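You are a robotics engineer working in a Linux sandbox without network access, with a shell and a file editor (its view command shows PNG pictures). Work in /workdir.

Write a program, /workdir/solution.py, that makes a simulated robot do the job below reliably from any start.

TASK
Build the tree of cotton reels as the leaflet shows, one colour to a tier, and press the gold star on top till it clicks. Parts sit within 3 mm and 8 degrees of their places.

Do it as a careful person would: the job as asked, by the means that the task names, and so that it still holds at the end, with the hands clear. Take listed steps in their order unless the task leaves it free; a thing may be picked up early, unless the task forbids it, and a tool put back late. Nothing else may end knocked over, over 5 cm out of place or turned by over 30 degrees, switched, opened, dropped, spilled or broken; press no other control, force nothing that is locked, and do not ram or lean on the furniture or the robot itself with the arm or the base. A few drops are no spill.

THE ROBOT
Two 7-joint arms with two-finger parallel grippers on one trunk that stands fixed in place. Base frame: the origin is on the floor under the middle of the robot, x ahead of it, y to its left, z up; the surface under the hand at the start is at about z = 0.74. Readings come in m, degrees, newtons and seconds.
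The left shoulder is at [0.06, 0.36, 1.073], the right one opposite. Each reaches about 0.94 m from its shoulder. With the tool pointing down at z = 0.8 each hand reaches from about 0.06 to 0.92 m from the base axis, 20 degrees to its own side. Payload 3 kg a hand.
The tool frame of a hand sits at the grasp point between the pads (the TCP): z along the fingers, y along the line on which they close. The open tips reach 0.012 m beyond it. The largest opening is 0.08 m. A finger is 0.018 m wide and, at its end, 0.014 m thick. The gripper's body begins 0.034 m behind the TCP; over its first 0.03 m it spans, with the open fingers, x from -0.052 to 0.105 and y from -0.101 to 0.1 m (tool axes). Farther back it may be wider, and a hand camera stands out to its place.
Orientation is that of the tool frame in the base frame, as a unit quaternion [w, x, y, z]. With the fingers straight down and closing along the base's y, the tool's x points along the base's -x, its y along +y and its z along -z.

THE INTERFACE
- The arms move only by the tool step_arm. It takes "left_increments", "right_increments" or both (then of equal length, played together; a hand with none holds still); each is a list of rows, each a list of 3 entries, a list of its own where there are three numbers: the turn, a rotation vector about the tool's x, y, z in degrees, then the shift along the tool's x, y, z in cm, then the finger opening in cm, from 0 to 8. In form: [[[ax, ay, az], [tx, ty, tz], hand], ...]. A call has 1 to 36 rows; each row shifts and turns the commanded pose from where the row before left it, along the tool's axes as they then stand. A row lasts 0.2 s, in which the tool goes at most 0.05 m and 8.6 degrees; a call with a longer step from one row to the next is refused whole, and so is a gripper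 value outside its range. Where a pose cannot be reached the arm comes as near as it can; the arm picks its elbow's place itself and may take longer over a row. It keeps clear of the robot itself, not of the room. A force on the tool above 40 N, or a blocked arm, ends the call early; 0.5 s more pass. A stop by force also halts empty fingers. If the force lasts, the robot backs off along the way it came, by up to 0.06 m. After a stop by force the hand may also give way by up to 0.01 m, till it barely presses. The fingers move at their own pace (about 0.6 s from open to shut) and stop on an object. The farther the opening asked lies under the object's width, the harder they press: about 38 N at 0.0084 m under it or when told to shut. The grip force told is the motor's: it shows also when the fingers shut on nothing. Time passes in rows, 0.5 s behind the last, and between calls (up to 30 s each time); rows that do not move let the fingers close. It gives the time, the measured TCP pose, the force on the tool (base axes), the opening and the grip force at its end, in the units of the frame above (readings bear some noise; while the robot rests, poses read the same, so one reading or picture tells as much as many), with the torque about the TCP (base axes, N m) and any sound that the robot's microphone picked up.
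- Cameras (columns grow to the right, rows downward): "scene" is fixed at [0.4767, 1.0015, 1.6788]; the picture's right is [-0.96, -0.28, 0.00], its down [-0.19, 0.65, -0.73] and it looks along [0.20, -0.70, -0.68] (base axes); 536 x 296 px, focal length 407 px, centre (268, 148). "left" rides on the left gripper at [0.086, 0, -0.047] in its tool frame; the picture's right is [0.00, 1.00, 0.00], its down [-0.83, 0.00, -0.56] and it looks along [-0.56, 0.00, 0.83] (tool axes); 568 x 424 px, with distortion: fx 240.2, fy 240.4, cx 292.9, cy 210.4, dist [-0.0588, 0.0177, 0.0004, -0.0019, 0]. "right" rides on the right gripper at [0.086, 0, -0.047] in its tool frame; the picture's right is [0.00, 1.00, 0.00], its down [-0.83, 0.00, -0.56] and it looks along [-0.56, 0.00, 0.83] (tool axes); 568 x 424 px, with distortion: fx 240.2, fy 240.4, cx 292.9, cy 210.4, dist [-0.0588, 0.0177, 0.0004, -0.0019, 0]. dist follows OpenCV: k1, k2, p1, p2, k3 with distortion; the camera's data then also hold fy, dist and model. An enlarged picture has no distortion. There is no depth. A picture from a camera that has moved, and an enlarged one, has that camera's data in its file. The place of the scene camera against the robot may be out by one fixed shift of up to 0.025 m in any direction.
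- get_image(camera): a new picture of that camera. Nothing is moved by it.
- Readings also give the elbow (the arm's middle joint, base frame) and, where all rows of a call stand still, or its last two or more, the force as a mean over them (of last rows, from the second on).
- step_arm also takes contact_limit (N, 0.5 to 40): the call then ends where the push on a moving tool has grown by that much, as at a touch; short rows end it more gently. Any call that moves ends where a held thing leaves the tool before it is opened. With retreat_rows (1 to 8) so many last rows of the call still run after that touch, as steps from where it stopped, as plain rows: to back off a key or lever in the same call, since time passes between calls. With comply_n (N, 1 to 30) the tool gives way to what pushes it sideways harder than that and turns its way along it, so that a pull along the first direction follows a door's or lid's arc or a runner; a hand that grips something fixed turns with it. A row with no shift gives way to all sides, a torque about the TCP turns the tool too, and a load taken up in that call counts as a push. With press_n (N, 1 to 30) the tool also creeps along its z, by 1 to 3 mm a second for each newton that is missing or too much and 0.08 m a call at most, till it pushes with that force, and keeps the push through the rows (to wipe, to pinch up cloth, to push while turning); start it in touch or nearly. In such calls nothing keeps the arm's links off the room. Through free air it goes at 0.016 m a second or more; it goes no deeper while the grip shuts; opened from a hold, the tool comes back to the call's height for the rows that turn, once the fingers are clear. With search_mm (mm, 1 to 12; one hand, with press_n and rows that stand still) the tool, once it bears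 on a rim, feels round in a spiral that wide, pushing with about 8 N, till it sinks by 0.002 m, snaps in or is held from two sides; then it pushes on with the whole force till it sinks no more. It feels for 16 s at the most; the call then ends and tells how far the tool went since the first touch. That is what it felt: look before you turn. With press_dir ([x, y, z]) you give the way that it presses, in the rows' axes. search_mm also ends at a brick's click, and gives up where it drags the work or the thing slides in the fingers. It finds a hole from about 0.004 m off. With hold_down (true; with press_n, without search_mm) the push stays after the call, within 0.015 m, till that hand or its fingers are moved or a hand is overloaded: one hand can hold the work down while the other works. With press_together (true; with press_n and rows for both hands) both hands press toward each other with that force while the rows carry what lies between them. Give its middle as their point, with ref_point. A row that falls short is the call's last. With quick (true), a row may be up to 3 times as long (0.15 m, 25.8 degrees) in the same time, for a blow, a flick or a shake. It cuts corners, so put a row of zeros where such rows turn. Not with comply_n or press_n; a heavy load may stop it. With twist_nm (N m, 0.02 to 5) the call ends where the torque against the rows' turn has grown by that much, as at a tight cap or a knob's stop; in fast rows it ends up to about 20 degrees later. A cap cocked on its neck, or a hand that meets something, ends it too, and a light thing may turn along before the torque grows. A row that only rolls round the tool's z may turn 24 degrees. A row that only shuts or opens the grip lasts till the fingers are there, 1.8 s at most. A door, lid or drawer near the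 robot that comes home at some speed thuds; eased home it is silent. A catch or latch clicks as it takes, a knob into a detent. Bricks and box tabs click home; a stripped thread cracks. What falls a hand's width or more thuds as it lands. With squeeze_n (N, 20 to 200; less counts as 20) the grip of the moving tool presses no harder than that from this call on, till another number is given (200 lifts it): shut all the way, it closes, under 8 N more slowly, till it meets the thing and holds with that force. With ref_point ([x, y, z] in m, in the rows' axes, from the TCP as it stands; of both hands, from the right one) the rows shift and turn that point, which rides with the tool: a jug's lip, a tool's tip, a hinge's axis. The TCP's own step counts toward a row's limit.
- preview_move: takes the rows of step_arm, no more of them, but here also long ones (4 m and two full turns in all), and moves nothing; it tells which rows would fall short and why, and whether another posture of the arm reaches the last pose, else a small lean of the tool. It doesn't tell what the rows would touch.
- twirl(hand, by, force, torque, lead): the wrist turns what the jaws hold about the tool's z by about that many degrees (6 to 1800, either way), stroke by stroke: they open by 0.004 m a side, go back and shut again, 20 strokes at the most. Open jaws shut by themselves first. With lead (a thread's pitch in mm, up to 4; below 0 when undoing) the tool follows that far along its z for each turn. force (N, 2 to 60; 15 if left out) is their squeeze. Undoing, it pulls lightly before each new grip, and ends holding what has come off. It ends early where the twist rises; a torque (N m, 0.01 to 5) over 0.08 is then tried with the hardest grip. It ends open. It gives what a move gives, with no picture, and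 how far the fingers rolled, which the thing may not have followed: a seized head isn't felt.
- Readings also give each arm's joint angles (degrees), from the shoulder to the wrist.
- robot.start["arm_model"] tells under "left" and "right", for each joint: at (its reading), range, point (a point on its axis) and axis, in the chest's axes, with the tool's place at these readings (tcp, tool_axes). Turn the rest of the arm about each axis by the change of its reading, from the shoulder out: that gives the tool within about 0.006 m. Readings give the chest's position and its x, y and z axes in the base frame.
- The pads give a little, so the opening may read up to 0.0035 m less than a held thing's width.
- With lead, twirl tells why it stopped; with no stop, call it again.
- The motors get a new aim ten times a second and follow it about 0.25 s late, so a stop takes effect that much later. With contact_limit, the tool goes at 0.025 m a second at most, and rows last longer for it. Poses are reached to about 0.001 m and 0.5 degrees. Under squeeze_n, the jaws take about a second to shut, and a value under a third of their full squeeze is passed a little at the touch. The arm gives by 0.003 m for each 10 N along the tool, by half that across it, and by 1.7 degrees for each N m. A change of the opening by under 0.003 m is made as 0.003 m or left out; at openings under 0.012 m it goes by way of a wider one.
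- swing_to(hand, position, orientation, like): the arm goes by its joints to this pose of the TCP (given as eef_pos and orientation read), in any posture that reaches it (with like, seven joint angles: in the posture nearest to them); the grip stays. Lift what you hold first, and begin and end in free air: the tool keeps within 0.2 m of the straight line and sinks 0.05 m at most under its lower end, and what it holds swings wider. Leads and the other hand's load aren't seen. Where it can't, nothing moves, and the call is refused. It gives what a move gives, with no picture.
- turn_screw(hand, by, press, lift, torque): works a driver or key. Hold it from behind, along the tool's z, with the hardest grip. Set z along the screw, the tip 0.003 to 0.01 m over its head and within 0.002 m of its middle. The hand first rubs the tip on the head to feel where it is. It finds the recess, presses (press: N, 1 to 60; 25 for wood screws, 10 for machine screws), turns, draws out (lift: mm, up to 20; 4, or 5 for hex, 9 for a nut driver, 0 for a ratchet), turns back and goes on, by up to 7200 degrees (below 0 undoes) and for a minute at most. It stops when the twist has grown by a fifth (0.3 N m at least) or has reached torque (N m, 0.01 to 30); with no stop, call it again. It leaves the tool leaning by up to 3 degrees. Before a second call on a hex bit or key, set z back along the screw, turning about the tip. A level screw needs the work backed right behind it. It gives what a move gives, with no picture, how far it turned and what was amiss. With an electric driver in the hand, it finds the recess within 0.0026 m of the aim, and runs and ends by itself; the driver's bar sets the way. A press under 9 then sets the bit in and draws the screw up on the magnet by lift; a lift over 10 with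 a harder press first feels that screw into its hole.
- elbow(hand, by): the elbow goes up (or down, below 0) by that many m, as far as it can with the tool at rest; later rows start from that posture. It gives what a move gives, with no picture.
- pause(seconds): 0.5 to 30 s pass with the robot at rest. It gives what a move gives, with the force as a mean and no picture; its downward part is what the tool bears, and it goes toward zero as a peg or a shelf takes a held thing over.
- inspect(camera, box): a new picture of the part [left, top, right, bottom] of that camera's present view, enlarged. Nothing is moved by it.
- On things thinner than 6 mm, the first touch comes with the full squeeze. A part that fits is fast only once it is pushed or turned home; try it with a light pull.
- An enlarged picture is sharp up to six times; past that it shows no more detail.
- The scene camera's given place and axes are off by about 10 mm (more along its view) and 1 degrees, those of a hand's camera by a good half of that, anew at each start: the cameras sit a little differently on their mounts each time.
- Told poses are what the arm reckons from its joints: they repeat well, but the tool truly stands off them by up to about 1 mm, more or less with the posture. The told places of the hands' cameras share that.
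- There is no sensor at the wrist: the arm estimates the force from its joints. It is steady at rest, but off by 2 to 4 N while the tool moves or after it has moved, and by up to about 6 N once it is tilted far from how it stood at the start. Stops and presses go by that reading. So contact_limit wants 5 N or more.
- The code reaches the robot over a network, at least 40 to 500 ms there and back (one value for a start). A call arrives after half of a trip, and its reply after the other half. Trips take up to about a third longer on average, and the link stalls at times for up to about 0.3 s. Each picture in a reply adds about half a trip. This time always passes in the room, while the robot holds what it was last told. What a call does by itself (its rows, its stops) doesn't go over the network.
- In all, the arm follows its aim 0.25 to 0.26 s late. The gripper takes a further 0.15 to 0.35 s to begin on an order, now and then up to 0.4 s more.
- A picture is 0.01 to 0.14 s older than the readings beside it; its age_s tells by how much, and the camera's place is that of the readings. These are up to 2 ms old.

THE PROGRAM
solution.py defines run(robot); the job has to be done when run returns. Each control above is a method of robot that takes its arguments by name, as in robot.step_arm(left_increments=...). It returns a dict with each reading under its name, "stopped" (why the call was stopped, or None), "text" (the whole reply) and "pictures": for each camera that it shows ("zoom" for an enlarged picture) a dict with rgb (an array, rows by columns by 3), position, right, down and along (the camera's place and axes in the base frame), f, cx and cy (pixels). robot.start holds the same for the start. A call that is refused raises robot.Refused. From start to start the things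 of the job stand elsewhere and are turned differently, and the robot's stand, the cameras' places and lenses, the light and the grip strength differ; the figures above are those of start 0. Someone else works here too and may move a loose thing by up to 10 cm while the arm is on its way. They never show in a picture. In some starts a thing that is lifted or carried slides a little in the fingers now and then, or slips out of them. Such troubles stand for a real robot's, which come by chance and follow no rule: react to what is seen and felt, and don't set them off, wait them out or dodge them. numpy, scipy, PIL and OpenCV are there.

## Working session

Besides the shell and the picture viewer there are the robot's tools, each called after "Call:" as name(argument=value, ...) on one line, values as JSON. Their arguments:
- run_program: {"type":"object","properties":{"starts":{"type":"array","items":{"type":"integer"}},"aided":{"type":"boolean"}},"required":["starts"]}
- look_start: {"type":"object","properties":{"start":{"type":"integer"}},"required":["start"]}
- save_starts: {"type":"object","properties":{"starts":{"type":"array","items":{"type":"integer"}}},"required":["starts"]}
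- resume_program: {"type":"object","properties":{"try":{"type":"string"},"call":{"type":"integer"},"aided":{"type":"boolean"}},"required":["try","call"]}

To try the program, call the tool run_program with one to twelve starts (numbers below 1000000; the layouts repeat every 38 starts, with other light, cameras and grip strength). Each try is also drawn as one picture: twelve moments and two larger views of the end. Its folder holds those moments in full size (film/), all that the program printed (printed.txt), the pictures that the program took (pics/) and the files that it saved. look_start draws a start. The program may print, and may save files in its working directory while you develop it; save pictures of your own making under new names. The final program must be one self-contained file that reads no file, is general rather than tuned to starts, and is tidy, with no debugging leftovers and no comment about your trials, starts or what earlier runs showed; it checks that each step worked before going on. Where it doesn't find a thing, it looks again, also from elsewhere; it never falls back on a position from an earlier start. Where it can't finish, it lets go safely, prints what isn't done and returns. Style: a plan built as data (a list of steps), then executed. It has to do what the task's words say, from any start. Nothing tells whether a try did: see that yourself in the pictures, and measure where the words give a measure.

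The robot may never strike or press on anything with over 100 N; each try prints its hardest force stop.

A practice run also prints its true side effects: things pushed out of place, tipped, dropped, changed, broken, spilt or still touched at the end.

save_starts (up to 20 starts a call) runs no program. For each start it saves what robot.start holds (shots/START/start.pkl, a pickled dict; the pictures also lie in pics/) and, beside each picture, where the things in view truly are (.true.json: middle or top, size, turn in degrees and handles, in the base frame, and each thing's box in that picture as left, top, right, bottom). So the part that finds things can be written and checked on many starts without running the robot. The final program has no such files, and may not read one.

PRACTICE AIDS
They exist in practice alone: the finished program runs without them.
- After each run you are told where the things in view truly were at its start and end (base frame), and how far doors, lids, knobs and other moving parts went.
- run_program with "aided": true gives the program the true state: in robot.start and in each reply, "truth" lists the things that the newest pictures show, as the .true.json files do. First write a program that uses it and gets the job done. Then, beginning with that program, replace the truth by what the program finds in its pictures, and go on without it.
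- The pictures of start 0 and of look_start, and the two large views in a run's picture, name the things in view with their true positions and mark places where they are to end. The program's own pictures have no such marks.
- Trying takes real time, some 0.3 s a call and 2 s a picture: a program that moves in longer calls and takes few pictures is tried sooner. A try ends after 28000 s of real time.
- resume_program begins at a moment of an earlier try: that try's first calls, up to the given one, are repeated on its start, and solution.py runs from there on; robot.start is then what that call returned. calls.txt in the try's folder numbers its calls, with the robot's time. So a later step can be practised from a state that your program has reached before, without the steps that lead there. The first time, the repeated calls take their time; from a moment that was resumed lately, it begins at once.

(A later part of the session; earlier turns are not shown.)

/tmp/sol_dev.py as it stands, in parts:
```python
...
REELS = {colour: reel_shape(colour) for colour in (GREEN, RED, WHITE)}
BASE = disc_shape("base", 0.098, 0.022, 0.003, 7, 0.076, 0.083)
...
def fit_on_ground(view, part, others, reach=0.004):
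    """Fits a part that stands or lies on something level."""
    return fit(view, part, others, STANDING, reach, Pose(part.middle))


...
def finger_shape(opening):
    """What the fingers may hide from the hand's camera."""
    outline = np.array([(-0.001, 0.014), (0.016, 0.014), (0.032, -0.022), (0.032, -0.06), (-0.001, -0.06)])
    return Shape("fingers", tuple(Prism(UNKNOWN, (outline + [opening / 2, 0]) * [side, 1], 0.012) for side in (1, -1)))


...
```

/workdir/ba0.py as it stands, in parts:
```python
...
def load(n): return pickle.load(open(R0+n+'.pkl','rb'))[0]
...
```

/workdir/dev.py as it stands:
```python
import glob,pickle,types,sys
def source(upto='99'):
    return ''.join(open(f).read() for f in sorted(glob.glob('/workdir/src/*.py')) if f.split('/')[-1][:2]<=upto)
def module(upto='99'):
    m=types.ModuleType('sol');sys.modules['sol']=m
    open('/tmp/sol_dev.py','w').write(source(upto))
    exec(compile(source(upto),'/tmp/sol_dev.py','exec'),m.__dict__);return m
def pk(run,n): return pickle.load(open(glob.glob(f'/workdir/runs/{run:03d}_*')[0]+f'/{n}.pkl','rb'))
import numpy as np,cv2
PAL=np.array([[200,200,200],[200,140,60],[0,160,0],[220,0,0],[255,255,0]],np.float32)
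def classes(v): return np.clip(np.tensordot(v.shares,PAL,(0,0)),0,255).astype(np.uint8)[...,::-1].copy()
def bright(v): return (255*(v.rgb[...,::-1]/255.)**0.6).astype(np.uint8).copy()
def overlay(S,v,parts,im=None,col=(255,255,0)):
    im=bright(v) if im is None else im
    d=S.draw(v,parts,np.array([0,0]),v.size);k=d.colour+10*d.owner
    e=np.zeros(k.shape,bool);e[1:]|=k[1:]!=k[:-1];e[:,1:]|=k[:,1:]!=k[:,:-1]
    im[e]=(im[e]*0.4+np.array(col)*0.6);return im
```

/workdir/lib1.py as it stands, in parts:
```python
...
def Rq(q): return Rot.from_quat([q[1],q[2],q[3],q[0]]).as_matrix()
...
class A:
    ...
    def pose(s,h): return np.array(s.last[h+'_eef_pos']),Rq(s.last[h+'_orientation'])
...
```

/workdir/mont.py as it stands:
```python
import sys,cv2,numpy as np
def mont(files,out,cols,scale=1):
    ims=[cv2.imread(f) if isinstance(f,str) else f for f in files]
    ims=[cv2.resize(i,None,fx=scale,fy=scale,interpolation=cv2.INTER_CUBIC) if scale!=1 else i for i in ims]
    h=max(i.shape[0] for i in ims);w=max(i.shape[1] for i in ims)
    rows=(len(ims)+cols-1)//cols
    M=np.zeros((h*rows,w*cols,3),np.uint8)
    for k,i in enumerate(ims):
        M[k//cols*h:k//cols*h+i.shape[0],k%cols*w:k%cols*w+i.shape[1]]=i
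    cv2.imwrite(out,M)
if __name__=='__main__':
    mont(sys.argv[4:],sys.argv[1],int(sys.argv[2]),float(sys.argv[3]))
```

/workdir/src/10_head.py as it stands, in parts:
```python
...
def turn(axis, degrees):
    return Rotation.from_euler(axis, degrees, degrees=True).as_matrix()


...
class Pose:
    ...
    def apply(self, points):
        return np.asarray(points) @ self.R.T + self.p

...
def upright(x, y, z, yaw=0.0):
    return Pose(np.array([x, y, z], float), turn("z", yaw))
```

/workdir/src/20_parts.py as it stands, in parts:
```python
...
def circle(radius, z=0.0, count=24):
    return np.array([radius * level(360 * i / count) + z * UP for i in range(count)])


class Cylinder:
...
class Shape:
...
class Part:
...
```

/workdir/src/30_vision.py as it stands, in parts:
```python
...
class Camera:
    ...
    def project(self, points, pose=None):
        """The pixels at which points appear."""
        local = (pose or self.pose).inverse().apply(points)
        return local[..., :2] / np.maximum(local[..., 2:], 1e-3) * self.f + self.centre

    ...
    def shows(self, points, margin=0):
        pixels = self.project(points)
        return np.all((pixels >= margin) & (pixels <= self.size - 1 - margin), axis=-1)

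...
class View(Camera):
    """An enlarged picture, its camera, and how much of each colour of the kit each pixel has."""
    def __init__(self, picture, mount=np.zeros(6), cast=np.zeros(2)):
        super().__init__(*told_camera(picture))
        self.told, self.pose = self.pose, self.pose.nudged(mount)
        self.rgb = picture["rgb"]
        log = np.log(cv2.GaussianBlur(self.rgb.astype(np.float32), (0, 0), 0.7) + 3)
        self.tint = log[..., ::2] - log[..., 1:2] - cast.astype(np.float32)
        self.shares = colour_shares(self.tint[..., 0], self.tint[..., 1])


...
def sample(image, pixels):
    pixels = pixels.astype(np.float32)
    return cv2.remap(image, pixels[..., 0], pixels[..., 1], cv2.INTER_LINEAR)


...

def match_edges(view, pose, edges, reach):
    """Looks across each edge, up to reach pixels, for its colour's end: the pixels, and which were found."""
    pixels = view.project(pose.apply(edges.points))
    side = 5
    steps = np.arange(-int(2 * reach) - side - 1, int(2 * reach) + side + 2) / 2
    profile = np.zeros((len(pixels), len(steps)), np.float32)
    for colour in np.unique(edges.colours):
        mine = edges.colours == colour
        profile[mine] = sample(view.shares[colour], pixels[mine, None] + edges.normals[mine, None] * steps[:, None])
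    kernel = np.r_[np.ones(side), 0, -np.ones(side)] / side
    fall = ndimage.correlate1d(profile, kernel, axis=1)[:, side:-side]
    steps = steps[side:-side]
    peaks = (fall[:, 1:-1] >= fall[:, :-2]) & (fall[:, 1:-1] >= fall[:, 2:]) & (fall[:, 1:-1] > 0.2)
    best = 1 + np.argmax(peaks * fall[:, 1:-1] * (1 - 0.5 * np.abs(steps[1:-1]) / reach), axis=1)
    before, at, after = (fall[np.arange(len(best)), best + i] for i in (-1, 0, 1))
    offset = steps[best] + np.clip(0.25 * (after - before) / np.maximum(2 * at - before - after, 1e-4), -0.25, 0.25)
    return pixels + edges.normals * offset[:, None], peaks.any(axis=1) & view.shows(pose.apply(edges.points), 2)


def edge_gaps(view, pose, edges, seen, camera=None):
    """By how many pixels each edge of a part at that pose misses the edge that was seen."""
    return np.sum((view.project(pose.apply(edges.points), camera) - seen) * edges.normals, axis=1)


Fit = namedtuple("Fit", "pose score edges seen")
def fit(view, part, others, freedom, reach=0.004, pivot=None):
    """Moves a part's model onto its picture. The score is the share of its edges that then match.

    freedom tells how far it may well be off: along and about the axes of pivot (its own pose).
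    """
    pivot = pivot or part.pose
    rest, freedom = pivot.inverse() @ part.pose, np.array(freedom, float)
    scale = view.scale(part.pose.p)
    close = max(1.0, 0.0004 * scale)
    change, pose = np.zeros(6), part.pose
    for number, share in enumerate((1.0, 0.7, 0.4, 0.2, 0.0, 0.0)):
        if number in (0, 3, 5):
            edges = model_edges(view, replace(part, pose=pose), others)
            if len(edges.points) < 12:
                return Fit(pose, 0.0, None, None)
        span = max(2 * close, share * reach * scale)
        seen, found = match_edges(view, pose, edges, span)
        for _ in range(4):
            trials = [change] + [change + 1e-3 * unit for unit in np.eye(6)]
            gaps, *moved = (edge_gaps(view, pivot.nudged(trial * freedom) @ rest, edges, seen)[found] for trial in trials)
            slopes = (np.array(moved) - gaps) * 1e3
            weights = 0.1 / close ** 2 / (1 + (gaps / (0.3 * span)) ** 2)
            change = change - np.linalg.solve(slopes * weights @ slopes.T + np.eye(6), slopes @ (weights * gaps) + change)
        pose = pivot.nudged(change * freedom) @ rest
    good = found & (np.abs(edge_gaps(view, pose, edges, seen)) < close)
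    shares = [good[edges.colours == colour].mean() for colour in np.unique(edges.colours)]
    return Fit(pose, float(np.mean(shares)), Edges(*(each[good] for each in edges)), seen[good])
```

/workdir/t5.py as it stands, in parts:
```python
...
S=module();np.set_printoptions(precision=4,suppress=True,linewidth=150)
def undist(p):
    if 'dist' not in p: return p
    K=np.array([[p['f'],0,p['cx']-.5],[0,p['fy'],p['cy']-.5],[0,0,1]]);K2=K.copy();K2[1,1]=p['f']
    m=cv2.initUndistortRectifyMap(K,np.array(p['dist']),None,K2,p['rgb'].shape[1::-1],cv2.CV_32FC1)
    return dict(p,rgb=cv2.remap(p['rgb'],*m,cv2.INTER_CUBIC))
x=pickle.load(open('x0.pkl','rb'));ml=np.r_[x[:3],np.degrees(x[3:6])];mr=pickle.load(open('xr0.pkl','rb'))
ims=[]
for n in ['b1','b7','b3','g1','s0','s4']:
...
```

View /workdir/v/a.png

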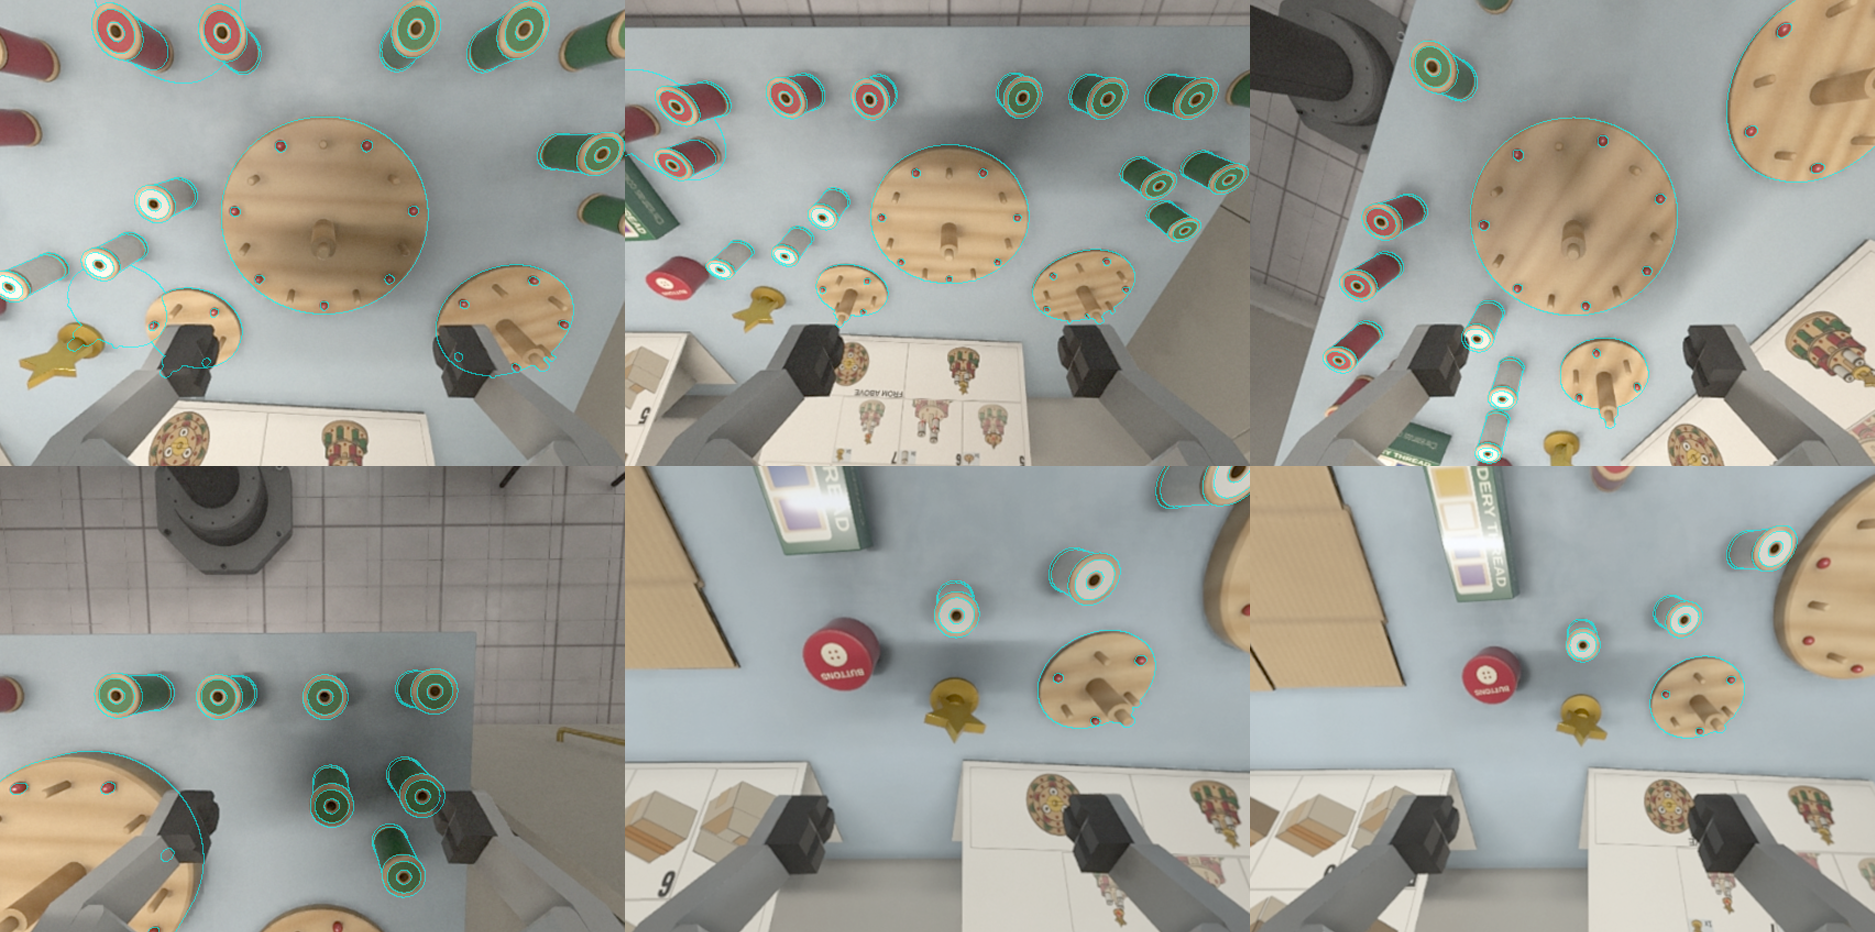

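```bash
cd /workdir && python3 - <<'EOF'
p='/workdir/src/30_vision.py';s=open(p).read()
a=s.index('def match_edges(');b=s.index('def edge_gaps(')
s=s[:a]+'''def match_edges(view, pose, edges, reach, close):
    """Looks across each edge, up to reach pixels, for its colour's end: the pixels, and which were found.

    The colour tells which edge is meant; the steepest change close to that tells just where it is.
    """
    pixels = view.project(pose.apply(edges.points))
    side = round(3 + 2 * close)
    steps = np.arange(-int(2 * reach) - side, int(2 * reach) + side + 1) / 2
    across = pixels[:, None] + edges.normals[:, None] * steps[:, None]
    profile = np.zeros(across.shape[:2], np.float32)
    for colour in np.unique(edges.colours):
        profile[edges.colours == colour] = sample(view.shares[colour], across[edges.colours == colour])
    fall = ndimage.correlate1d(profile, np.r_[np.ones(side), 0, -np.ones(side)] / side, axis=1, mode="nearest")
    ends = (fall >= ndimage.maximum_filter1d(fall, 3, axis=1)) & (fall > 0.2) & (np.abs(steps) <= reach)
    rough = steps[np.argmax(ends * fall * (1 - 0.5 * np.abs(steps) / reach), axis=1)]

    change = np.linalg.norm(np.gradient(sample(view.smooth, across), axis=1), axis=2)
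    weighted = change * np.exp(-0.5 * ((steps - rough[:, None]) / (1.2 * close)) ** 2)
    weighted = (weighted / (weighted.max(axis=1, keepdims=True) + 1e-6)) ** 6 + 1e-9
    offset = weighted @ steps / weighted.sum(axis=1)
    return pixels + edges.normals * offset[:, None], ends.any(axis=1) & view.shows(pose.apply(edges.points), 2)


'''+s[b:]
s=s.replace('match_edges(view, pose, edges, span)','match_edges(view, pose, edges, span, close)')
s=s.replace('''        self.rgb = picture["rgb"]
        log = np.log(cv2.GaussianBlur(self.rgb.astype(np.float32), (0, 0), 0.7) + 3)
''','''        self.smooth = cv2.GaussianBlur(picture["rgb"].astype(np.float32), (0, 0), 0.7)
        log = np.log(self.smooth + 3)
''')
s=s.replace('''    shares = [good[edges.colours == colour].mean() for colour in np.unique(edges.colours)]
    return Fit(pose, float(np.mean(shares)),''','''    shares = [(good[edges.colours == colour].sum() + 1) / (np.sum(edges.colours == colour) + 3)
              for colour in np.unique(edges.colours)]
    return Fit(pose, float(np.exp(np.mean(np.log(shares)))),''')
s=s.replace('for number, share in enumerate((1.0, 0.7, 0.4, 0.2, 0.0, 0.0)):\n        if number in (0, 3, 5):','for number, share in enumerate((1.0, 1.0, 0.7, 0.4, 0.2, 0.0, 0.0)):\n        if number % 2 == 0:')
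open(p,'w').write(s)
p='/workdir/dev.py';s=open(p).read()
s=s.replace("(v.rgb[...,::-1]/255.)","(np.clip(v.smooth[...,::-1],0,255)/255.)")
s+='''
def undist(p):
    if 'dist' not in p: return p
    K=np.array([[p['f'],0,p['cx']-.5],[0,p['fy'],p['cy']-.5],[0,0,1]]);K2=K.copy();K2[1,1]=p['f']
    m=cv2.initUndistortRectifyMap(K,np.array(p['dist']),None,K2,p['rgb'].shape[1::-1],cv2.CV_32FC1)
    return dict(p,rgb=cv2.remap(p['rgb'],*m,cv2.INTER_CUBIC))
'''
open(p,'w').write(s)
EOF
cat > t1.py <<'EOF'
from dev import *
from mont import mont
import time
from lib1 import Rq
S=module();np.set_printoptions(precision=4,suppress=True,linewidth=150)
x=pickle.load(open('x0.pkl','rb'));mount=np.r_[x[:3],np.degrees(x[3:6])];mr=pickle.load(open('xr0.pkl','rb'))
ims=[]
G=S.Part(S.REELS[S.GREEN],S.upright(.601,.327,.74));T=S.Part(S.STAR,S.upright(.895,-.175,.74,-4))
for run,n,part in [(7,'bz0',S.Part(S.BASE,S.upright(.749,.122,.74,1))),(7,'bz9',S.Part(S.BASE,S.upright(.745,.122,.74,-1))),(7,'lz0',S.Part(S.LARGE_TIER,S.upright(.869,.325,.74,23))),(7,'gz0',G),(7,'gz1',G),(7,'gz2',G),(8,'prez0',G),(8,'gripz0',G),(7,'sz1',T),(7,'sz5',T),(7,'s4',T),(9,'Tprez',T),(9,'Tgripz',T),(9,'Sprez',S.Part(S.SMALL_TIER,S.upright(.878,-.033,.74,12))),(9,'Sgripz',S.Part(S.SMALL_TIER,S.upright(.878,-.033,.74,12))),(8,'Lgripz',S.Part(S.LARGE_TIER,S.upright(.869,.325,.74,23)))]:
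    h='left' if n[0] not in 'sTS' else 'right';pic,r=pk(run,n)
    v=S.View(undist(pic),mount if h=='left' else mr);t=time.time()
    fing=S.Part(S.finger_shape(round(r[h+'_gripper_width'],3)),S.Pose(np.array(r[h+'_eef_pos']),Rq(r[h+'_orientation'])))
    f0=S.fit(v,part,[fing],[.005,.005,.005,3,3,5])
    f=S.fit_on_ground(v,part,[fing]);print(n,f0.pose.p,round(f0.pose.lean,2),round(f0.score,2),'|',f.pose.p,round(f.pose.yaw,2),round(f.pose.lean,2),round(f.score,2),round(time.time()-t,2))
    im=bright(v)
    for q in f.seen: cv2.circle(im,tuple(np.round(q).astype(int)),1,(0,0,255),-1)
    ims+=[overlay(S,v,[S.Part(part.shape,f.pose),fing],im)]
mont(ims,'v/a.png',4,0.85)
EOF
python3 t1.py
```

```text
bz0 [0.7469 0.1204 0.7404] 0.11 0.91 | [0.7469 0.1204 0.7403] -0.15 0.1 0.91 0.22
bz9 [0.747  0.1203 0.7405] 0.06 0.98 | [0.747  0.1203 0.7405] -0.23 0.03 0.96 0.21
lz0 [0.8689 0.3271 0.7404] 0.17 0.9 | [0.869  0.3271 0.7403] 22.71 0.13 0.89 0.15
gz0 [0.6002 0.3296 0.7398] 0.21 0.87 | [0.6001 0.3295 0.7399] -0.61 0.06 0.84 0.12
gz1 [0.5996 0.3293 0.7394] 0.48 0.99 | [0.5995 0.3296 0.7397] 0.11 0.01 0.99 0.1
gz2 [0.5996 0.3283 0.7395] 0.24 0.71 | [0.5995 0.3287 0.7398] 0.26 0.03 0.71 0.12
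prez0 [0.6003 0.3298 0.7402] 0.64 0.79 | [0.5999 0.3296 0.7402] -0.18 0.1 0.8 0.12
gripz0 [0.602  0.3301 0.7404] 0.15 0.7 | [0.602  0.3301 0.7404] -1.03 0.06 0.7 0.13
sz1 [ 0.8978 -0.1735  0.7393] 0.1 0.83 | [ 0.8974 -0.1735  0.7397] -13.31 0.07 0.81 0.13
sz5 [ 0.8966 -0.1738  0.7388] 0.18 0.84 | [ 0.8969 -0.1737  0.7395] -13.87 0.1 0.84 0.12
s4 [ 0.8936 -0.1744  0.7382] 0.87 0.32 | [ 0.8985 -0.1753  0.7401] -4.53 0.01 0.34 0.03
Tprez [ 0.8967 -0.1735  0.7387] 0.31 0.85 | [ 0.8971 -0.1737  0.7395] -13.72 0.1 0.72 0.12
Tgripz [ 0.8965 -0.175   0.7396] 1.73 0.27 | [ 0.8964 -0.1749  0.74  ] -9.06 0.03 0.24 0.15
Sprez [ 0.8781 -0.0323  0.7375] 0.2 0.98 | [ 0.8782 -0.0322  0.7381] 14.3 0.1 0.98 0.2
Sgripz [ 0.8783 -0.0334  0.7378] 0.24 0.99 | [ 0.8782 -0.0334  0.7388] 14.12 0.07 0.86 0.27
Lgripz [0.8687 0.3264 0.7407] 0.14 0.76 | [0.8687 0.3264 0.7407] 22.55 0.09 0.73 0.21
```

View /workdir/v/a.png

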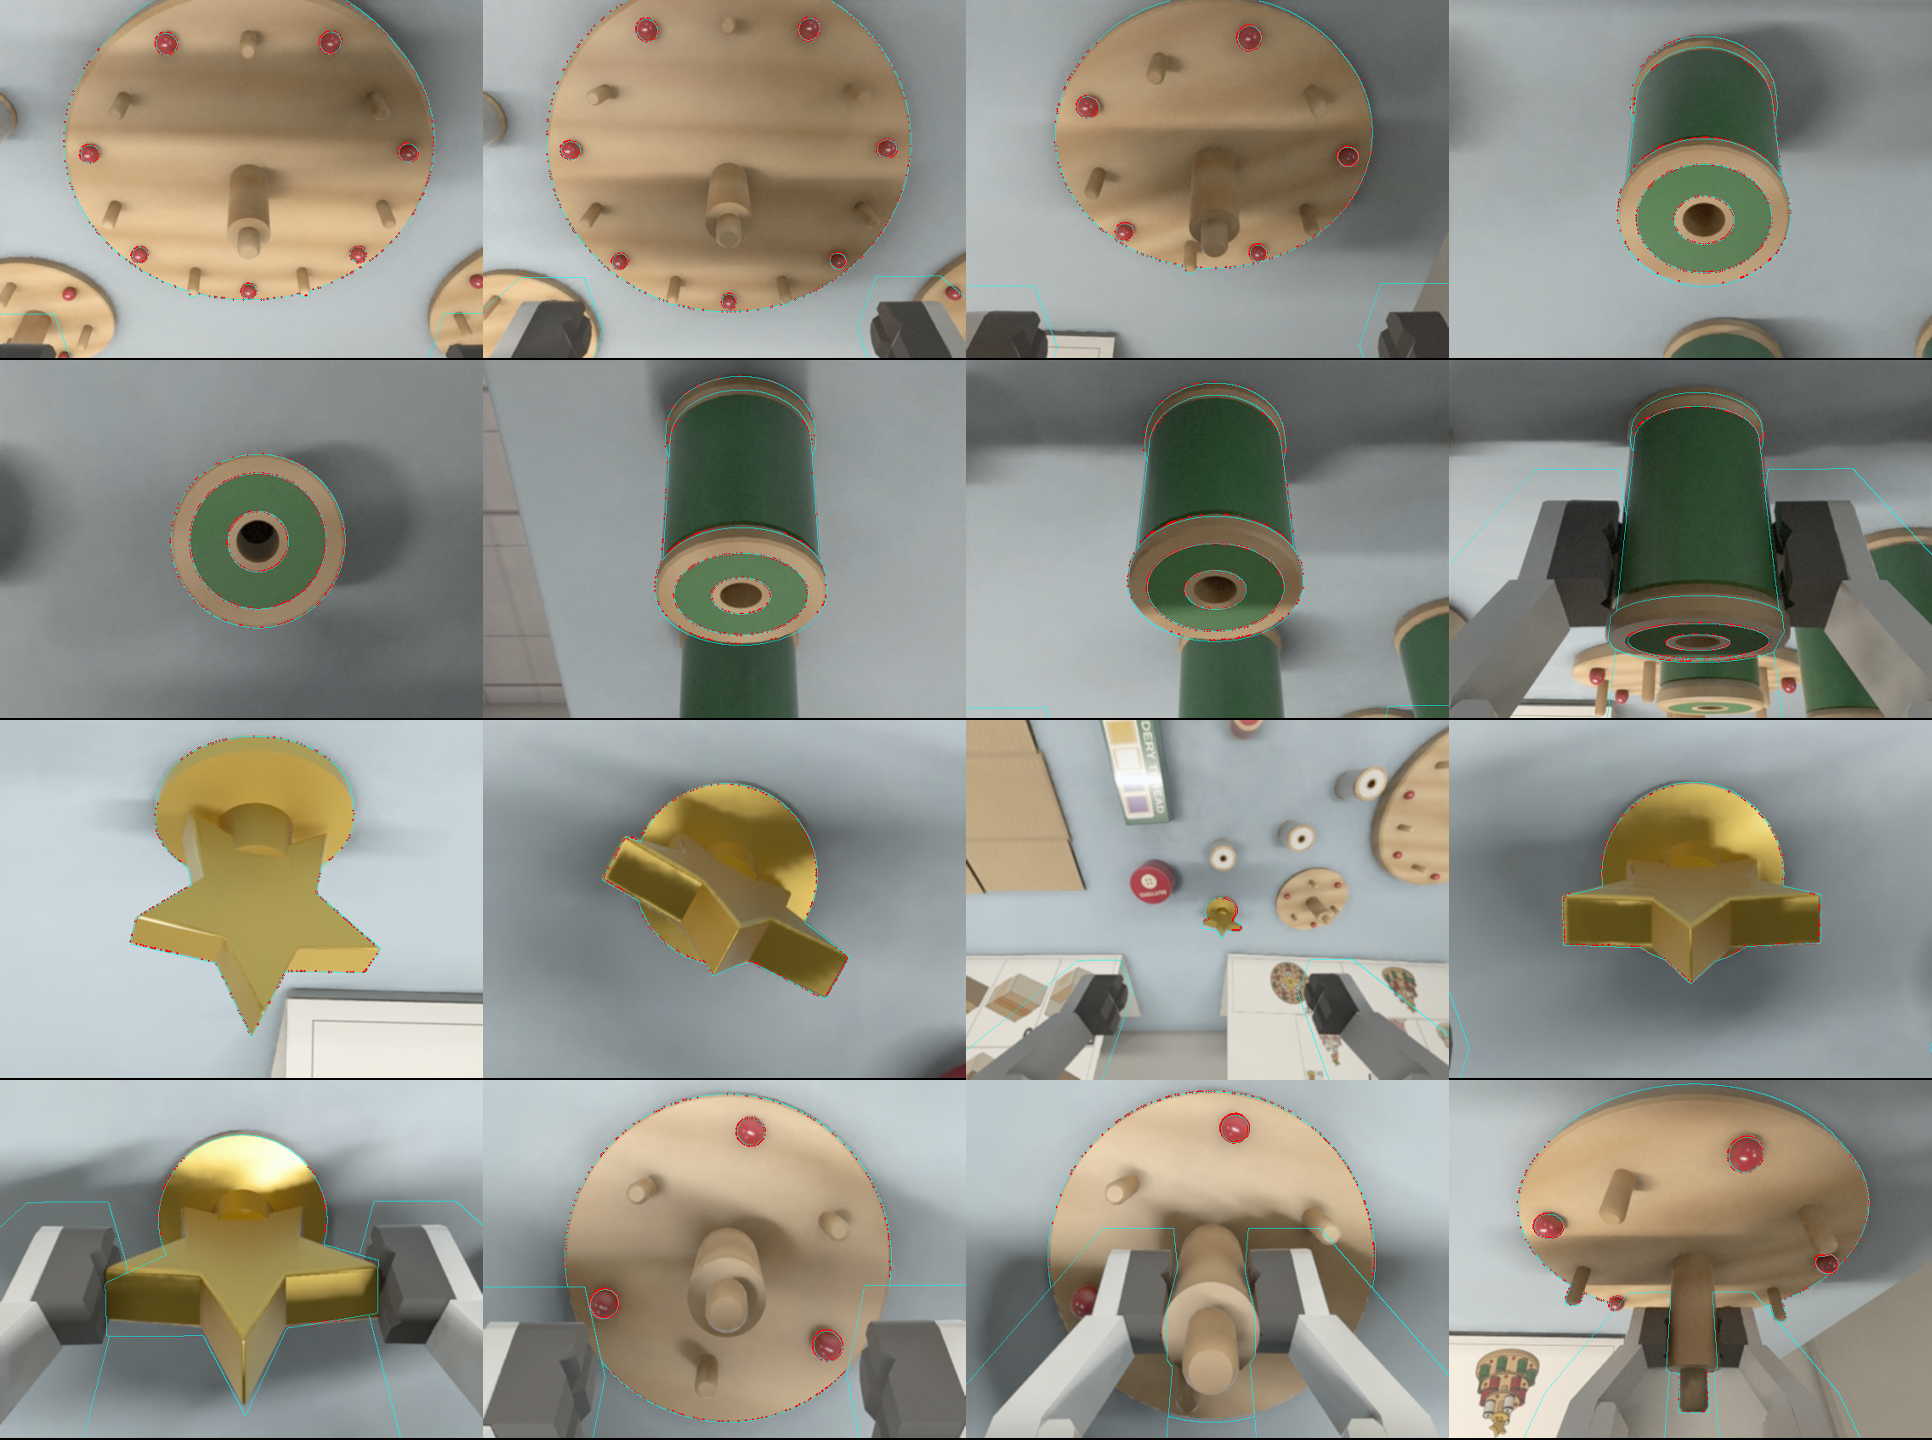

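```bash
cd /workdir && cat > t6.py <<'EOF'
from dev import *
from mont import mont
from lib1 import Rq
S=module();np.set_printoptions(precision=4,suppress=True,linewidth=150)
x=pickle.load(open('x0.pkl','rb'));mount=np.r_[x[:3],np.degrees(x[3:6])]
def get(run,n,h='left'):
    pic,r=pk(run,n);v=S.View(undist(pic),mount);H=S.Pose(np.array(r[h+'_eef_pos']),Rq(r[h+'_orientation']))
    return v,H,S.Part(S.finger_shape(round(r[h+'_gripper_width'],3)),H)
sh=S.REELS[S.GREEN]
for n in ['prez0','gripz0','prez4','gripz4']+['overz%d'%i for i in range(7)]+['seat%d'%i for i in range(7)]:
    v,H,F=get(8,n)
    p=H.p-[0,0,.033] if n[:3]!='pre' else np.r_[H.p[:2],.74]
    part=S.Part(sh,S.Pose(p));base=S.Part(S.BASE,S.upright(.747,.12,.74))
    f=S.fit(v,part,[F,base],[.005,.005,.005,3,3,5]);out=''
    if n[:4]=='seat':
        b=S.fit_on_ground(v,base,[F,S.Part(sh,f.pose)]);pg=b.pose.apply(np.array(S.BASE.pegs));k=np.linalg.norm(pg-f.pose.p,axis=1).argmin();out=(f.pose.p-pg[k])*1000,round(b.score,2)
    print(n,H.p,(f.pose.p-p)*1000,np.degrees(f.pose.R[:2,2]).round(2),round(f.score,2),out)
ims=[]
for run,n in [(7,'gz2'),(8,'gripz0'),(8,'overz0'),(8,'overz4')]:
    ims.append(cv2.resize(bright(get(run,n)[0])[:,110:460],None,fx=2.2,fy=2.2,interpolation=cv2.INTER_CUBIC))
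mont(ims,'v/a.png',2,1)
EOF
python3 t6.py; grep -n "go \[" runs/008_start0/printed.txt | cut -c1-130 | sed -n 1,14p
```

```text
prez0 [0.5988 0.3296 0.8297] [1.3473 0.1691 0.3212] [-0.48 -0.28] 0.8 
gripz0 [0.5991 0.3293 0.773 ] [2.8331 0.7925 0.4649] [-0.14 -0.12] 0.71 
prez4 [0.6716 0.3985 0.8299] [0.8512 1.5647 0.4091] [-0.28 -0.1 ] 0.89 
gripz4 [0.6721 0.399  0.7729] [0.1424 0.9011 1.1235] [ 0.23 -0.39] 0.7 
overz0 [0.8156 0.0874 0.8193] [2.8077 0.2825 0.0588] [-0.13  0.01] 0.66 
overz1 [0.8155 0.1537 0.8198] [ 2.9423  0.6188 -0.428 ] [-0.14 -0.06] 0.68 
overz2 [0.7652 0.045  0.8195] [ 5.3736  0.8406 -0.6372] [-3.83 -0.16] 0.47 
overz3 [0.7654 0.1934 0.8186] [2.0661 0.8056 0.2273] [-0.18 -0.38] 0.64 
overz4 [0.7023 0.0602 0.8197] [1.6667 0.8618 0.0715] [-0.35 -0.36] 0.68 
overz5 [0.7025 0.1789 0.8198] [ 2.3224  1.1182 -0.5425] [-0.42 -0.52] 0.68 
overz6 [0.6713 0.1201 0.8189] [1.2039 0.5742 0.2627] [-0.36  0.02] 0.75 
seat0 [0.8155 0.0877 0.7951] [5.1255 0.6274 0.0387] [-3.95 -0.44] 0.47 (array([ 5.4118,  0.7451, -0.4381]), 0.82)
seat1 [0.8156 0.1534 0.7955] [ 4.7544  0.6333 -0.2952] [-3.73 -0.22] 0.56 (array([ 5.5199,  0.2221, -0.4212]), 0.77)
seat2 [0.764  0.0457 0.7947] [5.5565 0.5523 0.4207] [-3.89 -0.2 ] 0.5 (array([ 5.5419, -0.2044, -0.5175]), 0.67)
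seat3 [0.7654 0.1935 0.7952] [3.3569 0.7915 0.2489] [-3.96 -0.27] 0.52 (array([ 4.9666, -0.2849, -0.1524]), 0.65)
seat4 [0.7009 0.0616 0.7948] [ 1.9616  0.5558 -0.0132] [-0.09 -0.02] 0.74 (array([ 3.1324,  0.1395, -0.4383]), 0.63)
seat5 [0.6995 0.1813 0.7951] [ 2.7781  0.6712 -0.2166] [-0.04 -0.32] 0.75 (array([ 2.453 ,  0.0945, -0.4173]), 0.47)
seat6 [0.6723 0.1222 0.7948] [2.0389 0.7598 0.4556] [-2.63 -0.42] 0.66 (array([ 3.5087, -0.0526,  0.1306]), 0.45)
1:go [ 0.5  -0.35  1.05] right [ 0.4993 -0.3504  1.0497] (0.3961, 1.1) [140.6, 3.0] rot [ 0.23 -0.11  0.11] F [0.1, 0.3, 1.4] w 0.
2:go [0.5995 0.3295 0.83  ] left [0.5988 0.3296 0.8297] (0.4211, 3.6) [135.8, 7.2] rot [0.   0.13 0.  ] F [0.1, -0.7, 0.4] w 0.05 
3:go [0.5995 0.3295 0.773 ] left [0.5996 0.329  0.7729] (0.4323, 3.7) [133.5, 8.2] rot [ 0.11 -0.1   0.01] F [1.6, 1.1, 1.1] w 0.0
4:go [0.5995 0.3295 0.773 ] left [0.5991 0.3293 0.773 ] (0.4318, 3.7) [133.6, 8.2] rot [ 0.11 -0.1   0.01] F [1.4, 0.2, -0.5] w 0.
5:go [0.5995 0.3295 0.875 ] left [0.5991 0.3298 0.8756] (0.4172, 3.5) [136.5, 6.2] rot [ 0.  -0.1  0. ] F [0.2, -0.7, 0.3] w 0.031
6:go [0.8153 0.0871 0.875 ] left [0.8158 0.0875 0.875 ] (0.6826, 21.0) [63.5, 24.2] rot [ 0.11 -0.1   0.01] F [1.0, -0.5, -0.7] w 
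7:go [0.8153 0.0871 0.819 ] left [0.8156 0.0874 0.8193] (0.6854, 21.3) [62.1, 24.5] rot [ 0.  -0.1  0. ] F [-0.5, 0.7, 0.9] w 0.03
8:go [0.8153 0.0871 0.792 ] left [0.8155 0.0877 0.7951] (0.6879, 21.4) [60.6, 24.7] rot [ 0.23 -0.1   0.02] F [-1.2, -0.2, 5.3] w 
9:go [0.8155 0.0877 0.7951] left [0.8155 0.0879 0.7922] (0.6883, 21.4) [60.9, 24.4] rot [-0.46 -0.1  -0.04] F [1.9, 0.5, -0.4] w 0
10:go [0.8153 0.0871 0.875 ] left [0.8155 0.0871 0.8717] (0.6829, 21.1) [64.1, 24.0] rot [-0.34  0.02 -0.03] F [0.4, -0.9, -0.8] w
11:go [0.598 0.182 0.83 ] left [0.5975 0.1827 0.8308] (0.4477, 20.0) [130.2, 27.8] rot [ 0.11 -0.21  0.01] F [-1.2, -1.0, -1.3] w 
12:go [0.598 0.182 0.773] left [0.5973 0.1825 0.7739] (0.4584, 20.4) [127.9, 29.3] rot [0.11 0.02 0.01] F [0.3, -0.2, 0.6] w 0.05 
13:go [0.598 0.182 0.773] left [0.5973 0.1825 0.7737] (0.4584, 20.4) [127.9, 29.4] rot [0.11 0.02 0.01] F [0.5, -0.1, 0.5] w 0.031
14:go [0.598 0.182 0.875] left [0.5975 0.1823 0.8755] (0.4458, 19.7) [130.7, 26.3] rot [0.23 0.13 0.02] F [0.7, -0.4, -0.9] w 0.03
```

View /workdir/v/a.png

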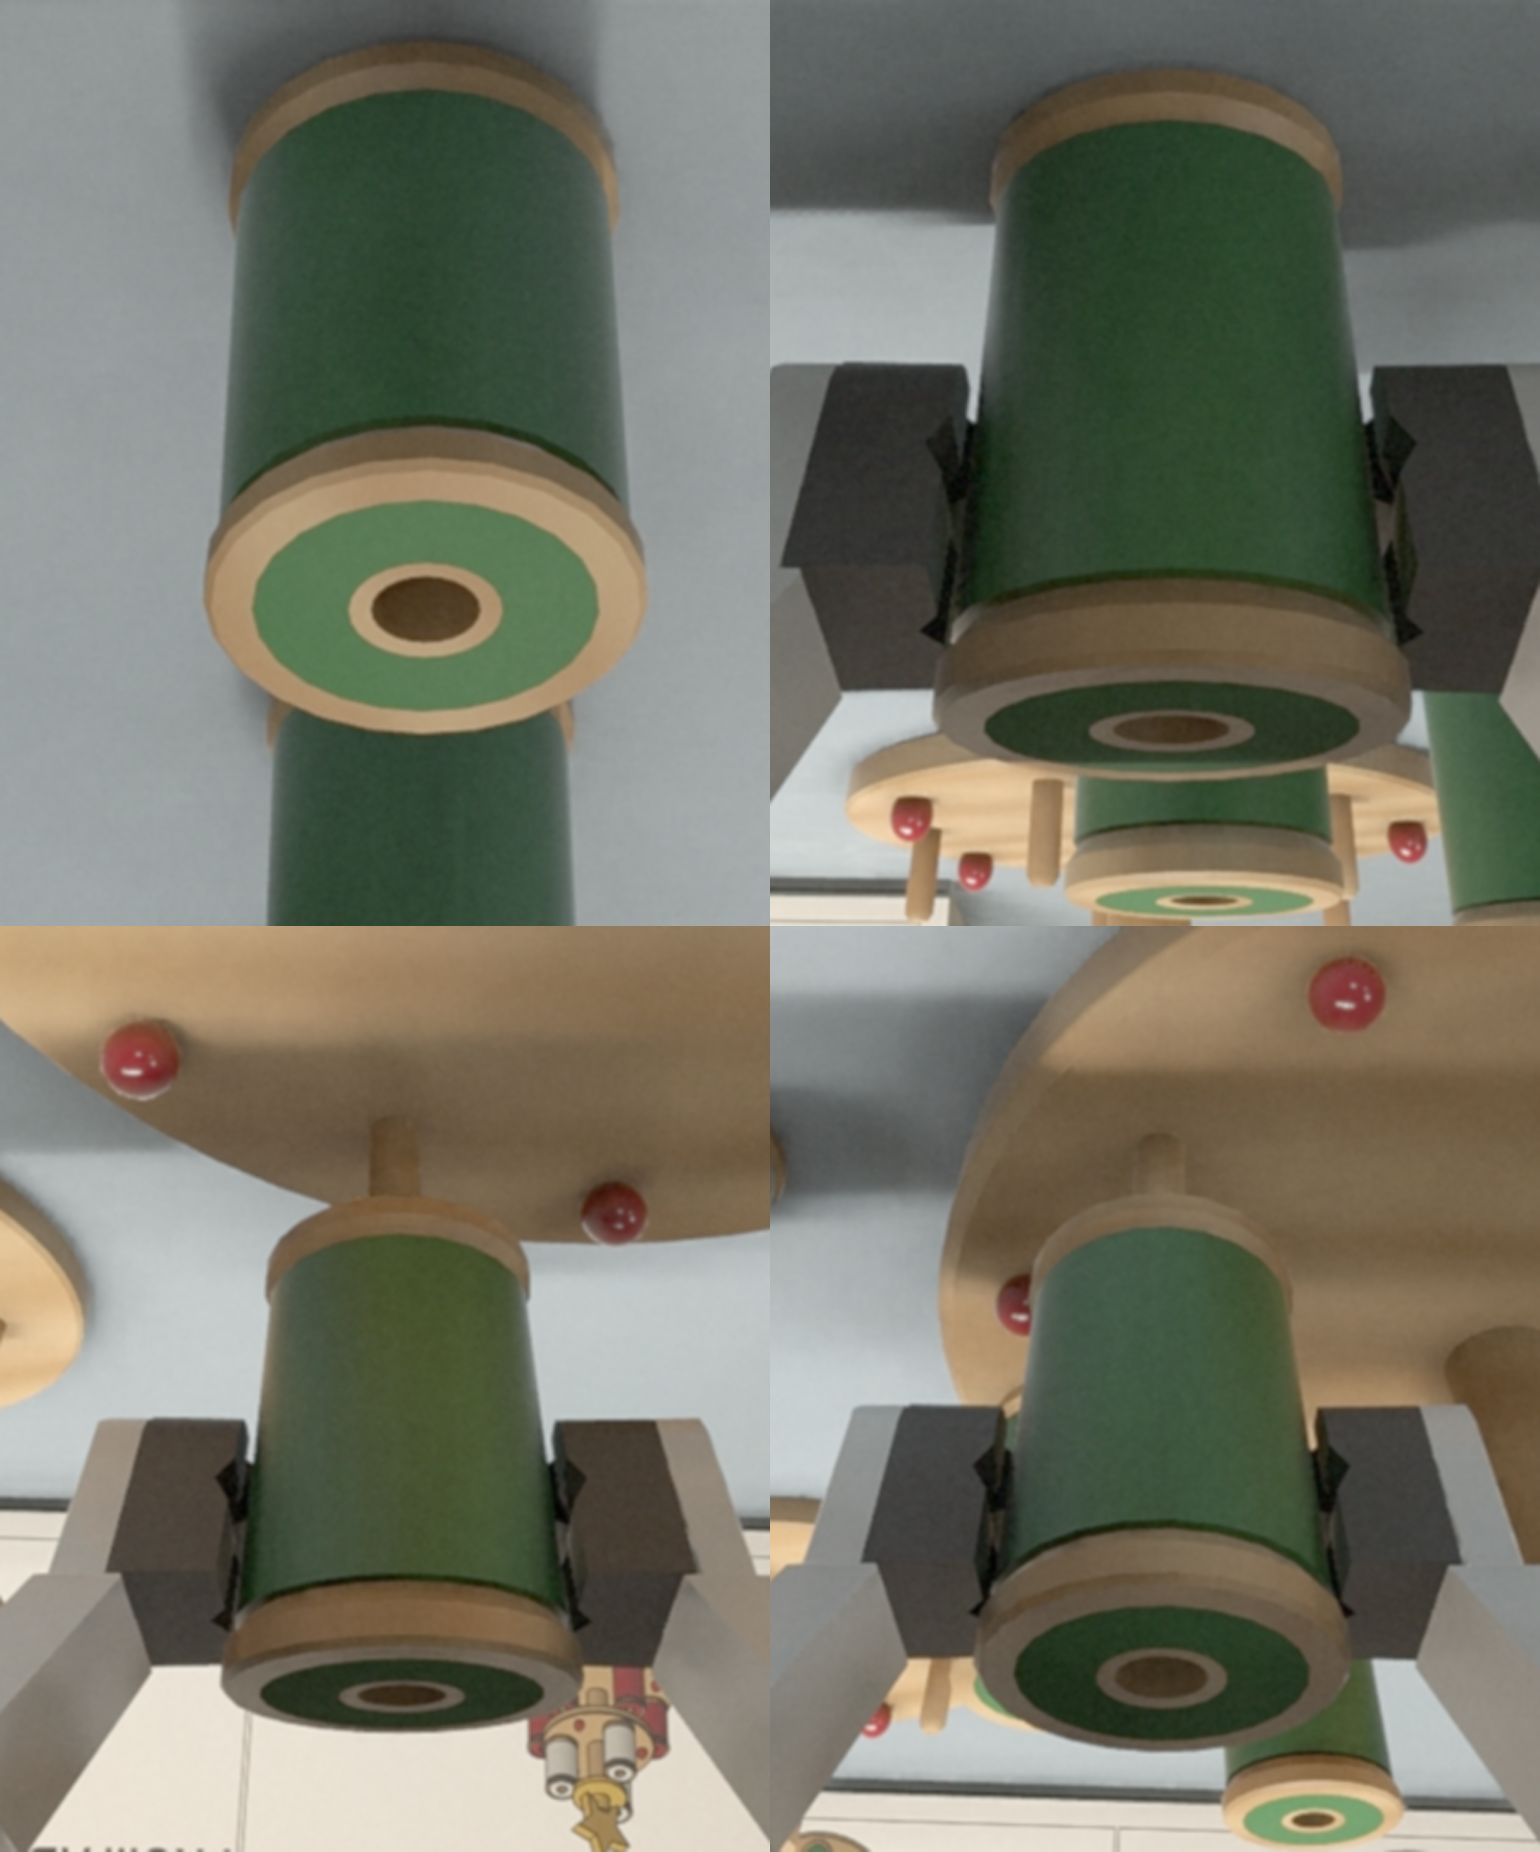

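```bash
cd /workdir && cat > t7.py <<'EOF'
from dev import *
from mont import mont
from lib1 import Rq
from scipy.signal import find_peaks
S=module();np.set_printoptions(precision=2,suppress=True,linewidth=150)
x=pickle.load(open('x0.pkl','rb'));mount=np.r_[x[:3],np.degrees(x[3:6])]
from dataclasses import replace
top=S.Shape('top',tuple(s for s in S.REELS[S.GREEN].solids[3:])+(S.Cylinder(S.UNKNOWN,.0165,0,.0435),S.Cylinder(S.WOOD,.0145,0,.044)))
strips=[]
for run,n,xy in [(7,'gz0',(.5995,.3295)),(7,'gz2',(.5995,.3295)),(8,'prez0',(.5995,.3295)),(8,'gripz0',(.5995,.3295)),(8,'prez4',(.672,.399)),(8,'gripz4',(.672,.399))]:
    v=S.View(pk(run,n)[0],mount)
    sh=S.Shape('label',S.REELS[S.GREEN].solids[3:4]+S.REELS[S.GREEN].solids[4:]);
    lab=S.Shape('l',(S.Cylinder(S.GREEN,.0125,.04398,.044),S.Cylinder(S.WOOD,.0056,.04398,.04402)))
    f=S.fit(v,S.Part(lab,S.upright(*xy,.74)),[],[.005,.005,.005,.01,.01,.01],reach=.002)
    P=f.pose.p;d=v.pose.p-P;u=d*[1,1,0]/np.hypot(*d[:2])
    zs=np.arange(-.003,.05,.00005)
    prof=np.mean([S.sample(v.smooth,v.project(P+.016*(S.turn('z',a)@u)+zs[:,None]*S.UP)[None])[0] for a in np.linspace(-6,6,7)],0)
    g=np.linalg.norm(np.gradient(np.log(prof),axis=0),axis=1);k=find_peaks(g,height=0.012,prominence=.008)[0]
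    print(n,(P*1000),round(f.score,2),'dz per mm of r: bottom %.2f top %.2f'%(d[2]/(np.hypot(*d[:2])-.016),(d[2]-.044)/(np.hypot(*d[:2])-.016)),zs[k]*1000)
    strips.append(np.repeat((255*(prof[None,:,::-1]/255)**.5),60,0))
im=np.vstack(strips).astype(np.uint8).copy()
for z in range(0,50,2): cv2.line(im,((z+3)*20,0),((z+3)*20,360),(255,255,0) if z%10==0 else (0,0,255),1) if z<8 or z>36 else None
cv2.imwrite('v/a.png',cv2.resize(im,None,fx=1.6,fy=1.3))
EOF
python3 t7.py
```

```text
gz0 [600.39 329.5  739.53] 0.99 dz per mm of r: bottom 2.02 top 1.57 [-0.5   2.    5.9  33.1  39.8  40.5  43.05 44.65 49.3 ]
gz2 [599.52 328.1  739.37] 0.99 dz per mm of r: bottom 1.18 top 0.86 [-1.1  -0.25  2.15  5.5  16.75 17.45 21.4  22.8  25.75 26.4  28.2  33.25 38.7  39.3  40.2  43.05 44.3  47.  ]
prez0 [599.89 329.54 740.31] 0.99 dz per mm of r: bottom 1.56 top 0.99 [-0.2   2.1   5.8  19.95 23.8  32.3  33.4  35.75 38.2  39.35 40.3  43.1  44.45 47.35]
gripz0 [600.21 329.96 740.82] 0.99 dz per mm of r: bottom 0.82 top 0.25 [-1.5  -0.6   1.95  2.5   5.    8.2  13.9  16.4  16.9  20.8  21.7  22.55 23.5  25.65 27.4  30.5  30.95 31.25 32.8  33.1  33.8  34.35 34.75 35.
 35.9  37.5  38.15 38.9  39.4  40.75 43.2  44.2  44.9  45.45 46.3  46.65 47.15 47.85 48.3  48.8  49.2  49.6 ]
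prez4 [672.59 399.99 740.13] 0.99 dz per mm of r: bottom 1.95 top 1.33 [-0.3   1.95  5.9  39.65 40.3  40.5  44.6  48.5 ]
gripz4 [672.82 399.62 740.88] 0.99 dz per mm of r: bottom 1.13 top 0.51 [-0.5   2.05  5.25 28.35 35.45 35.75 39.05 39.65 40.65 43.2  44.15 45.15 45.7  46.6  47.3  47.75 48.15 48.6  49.25 49.55]
```

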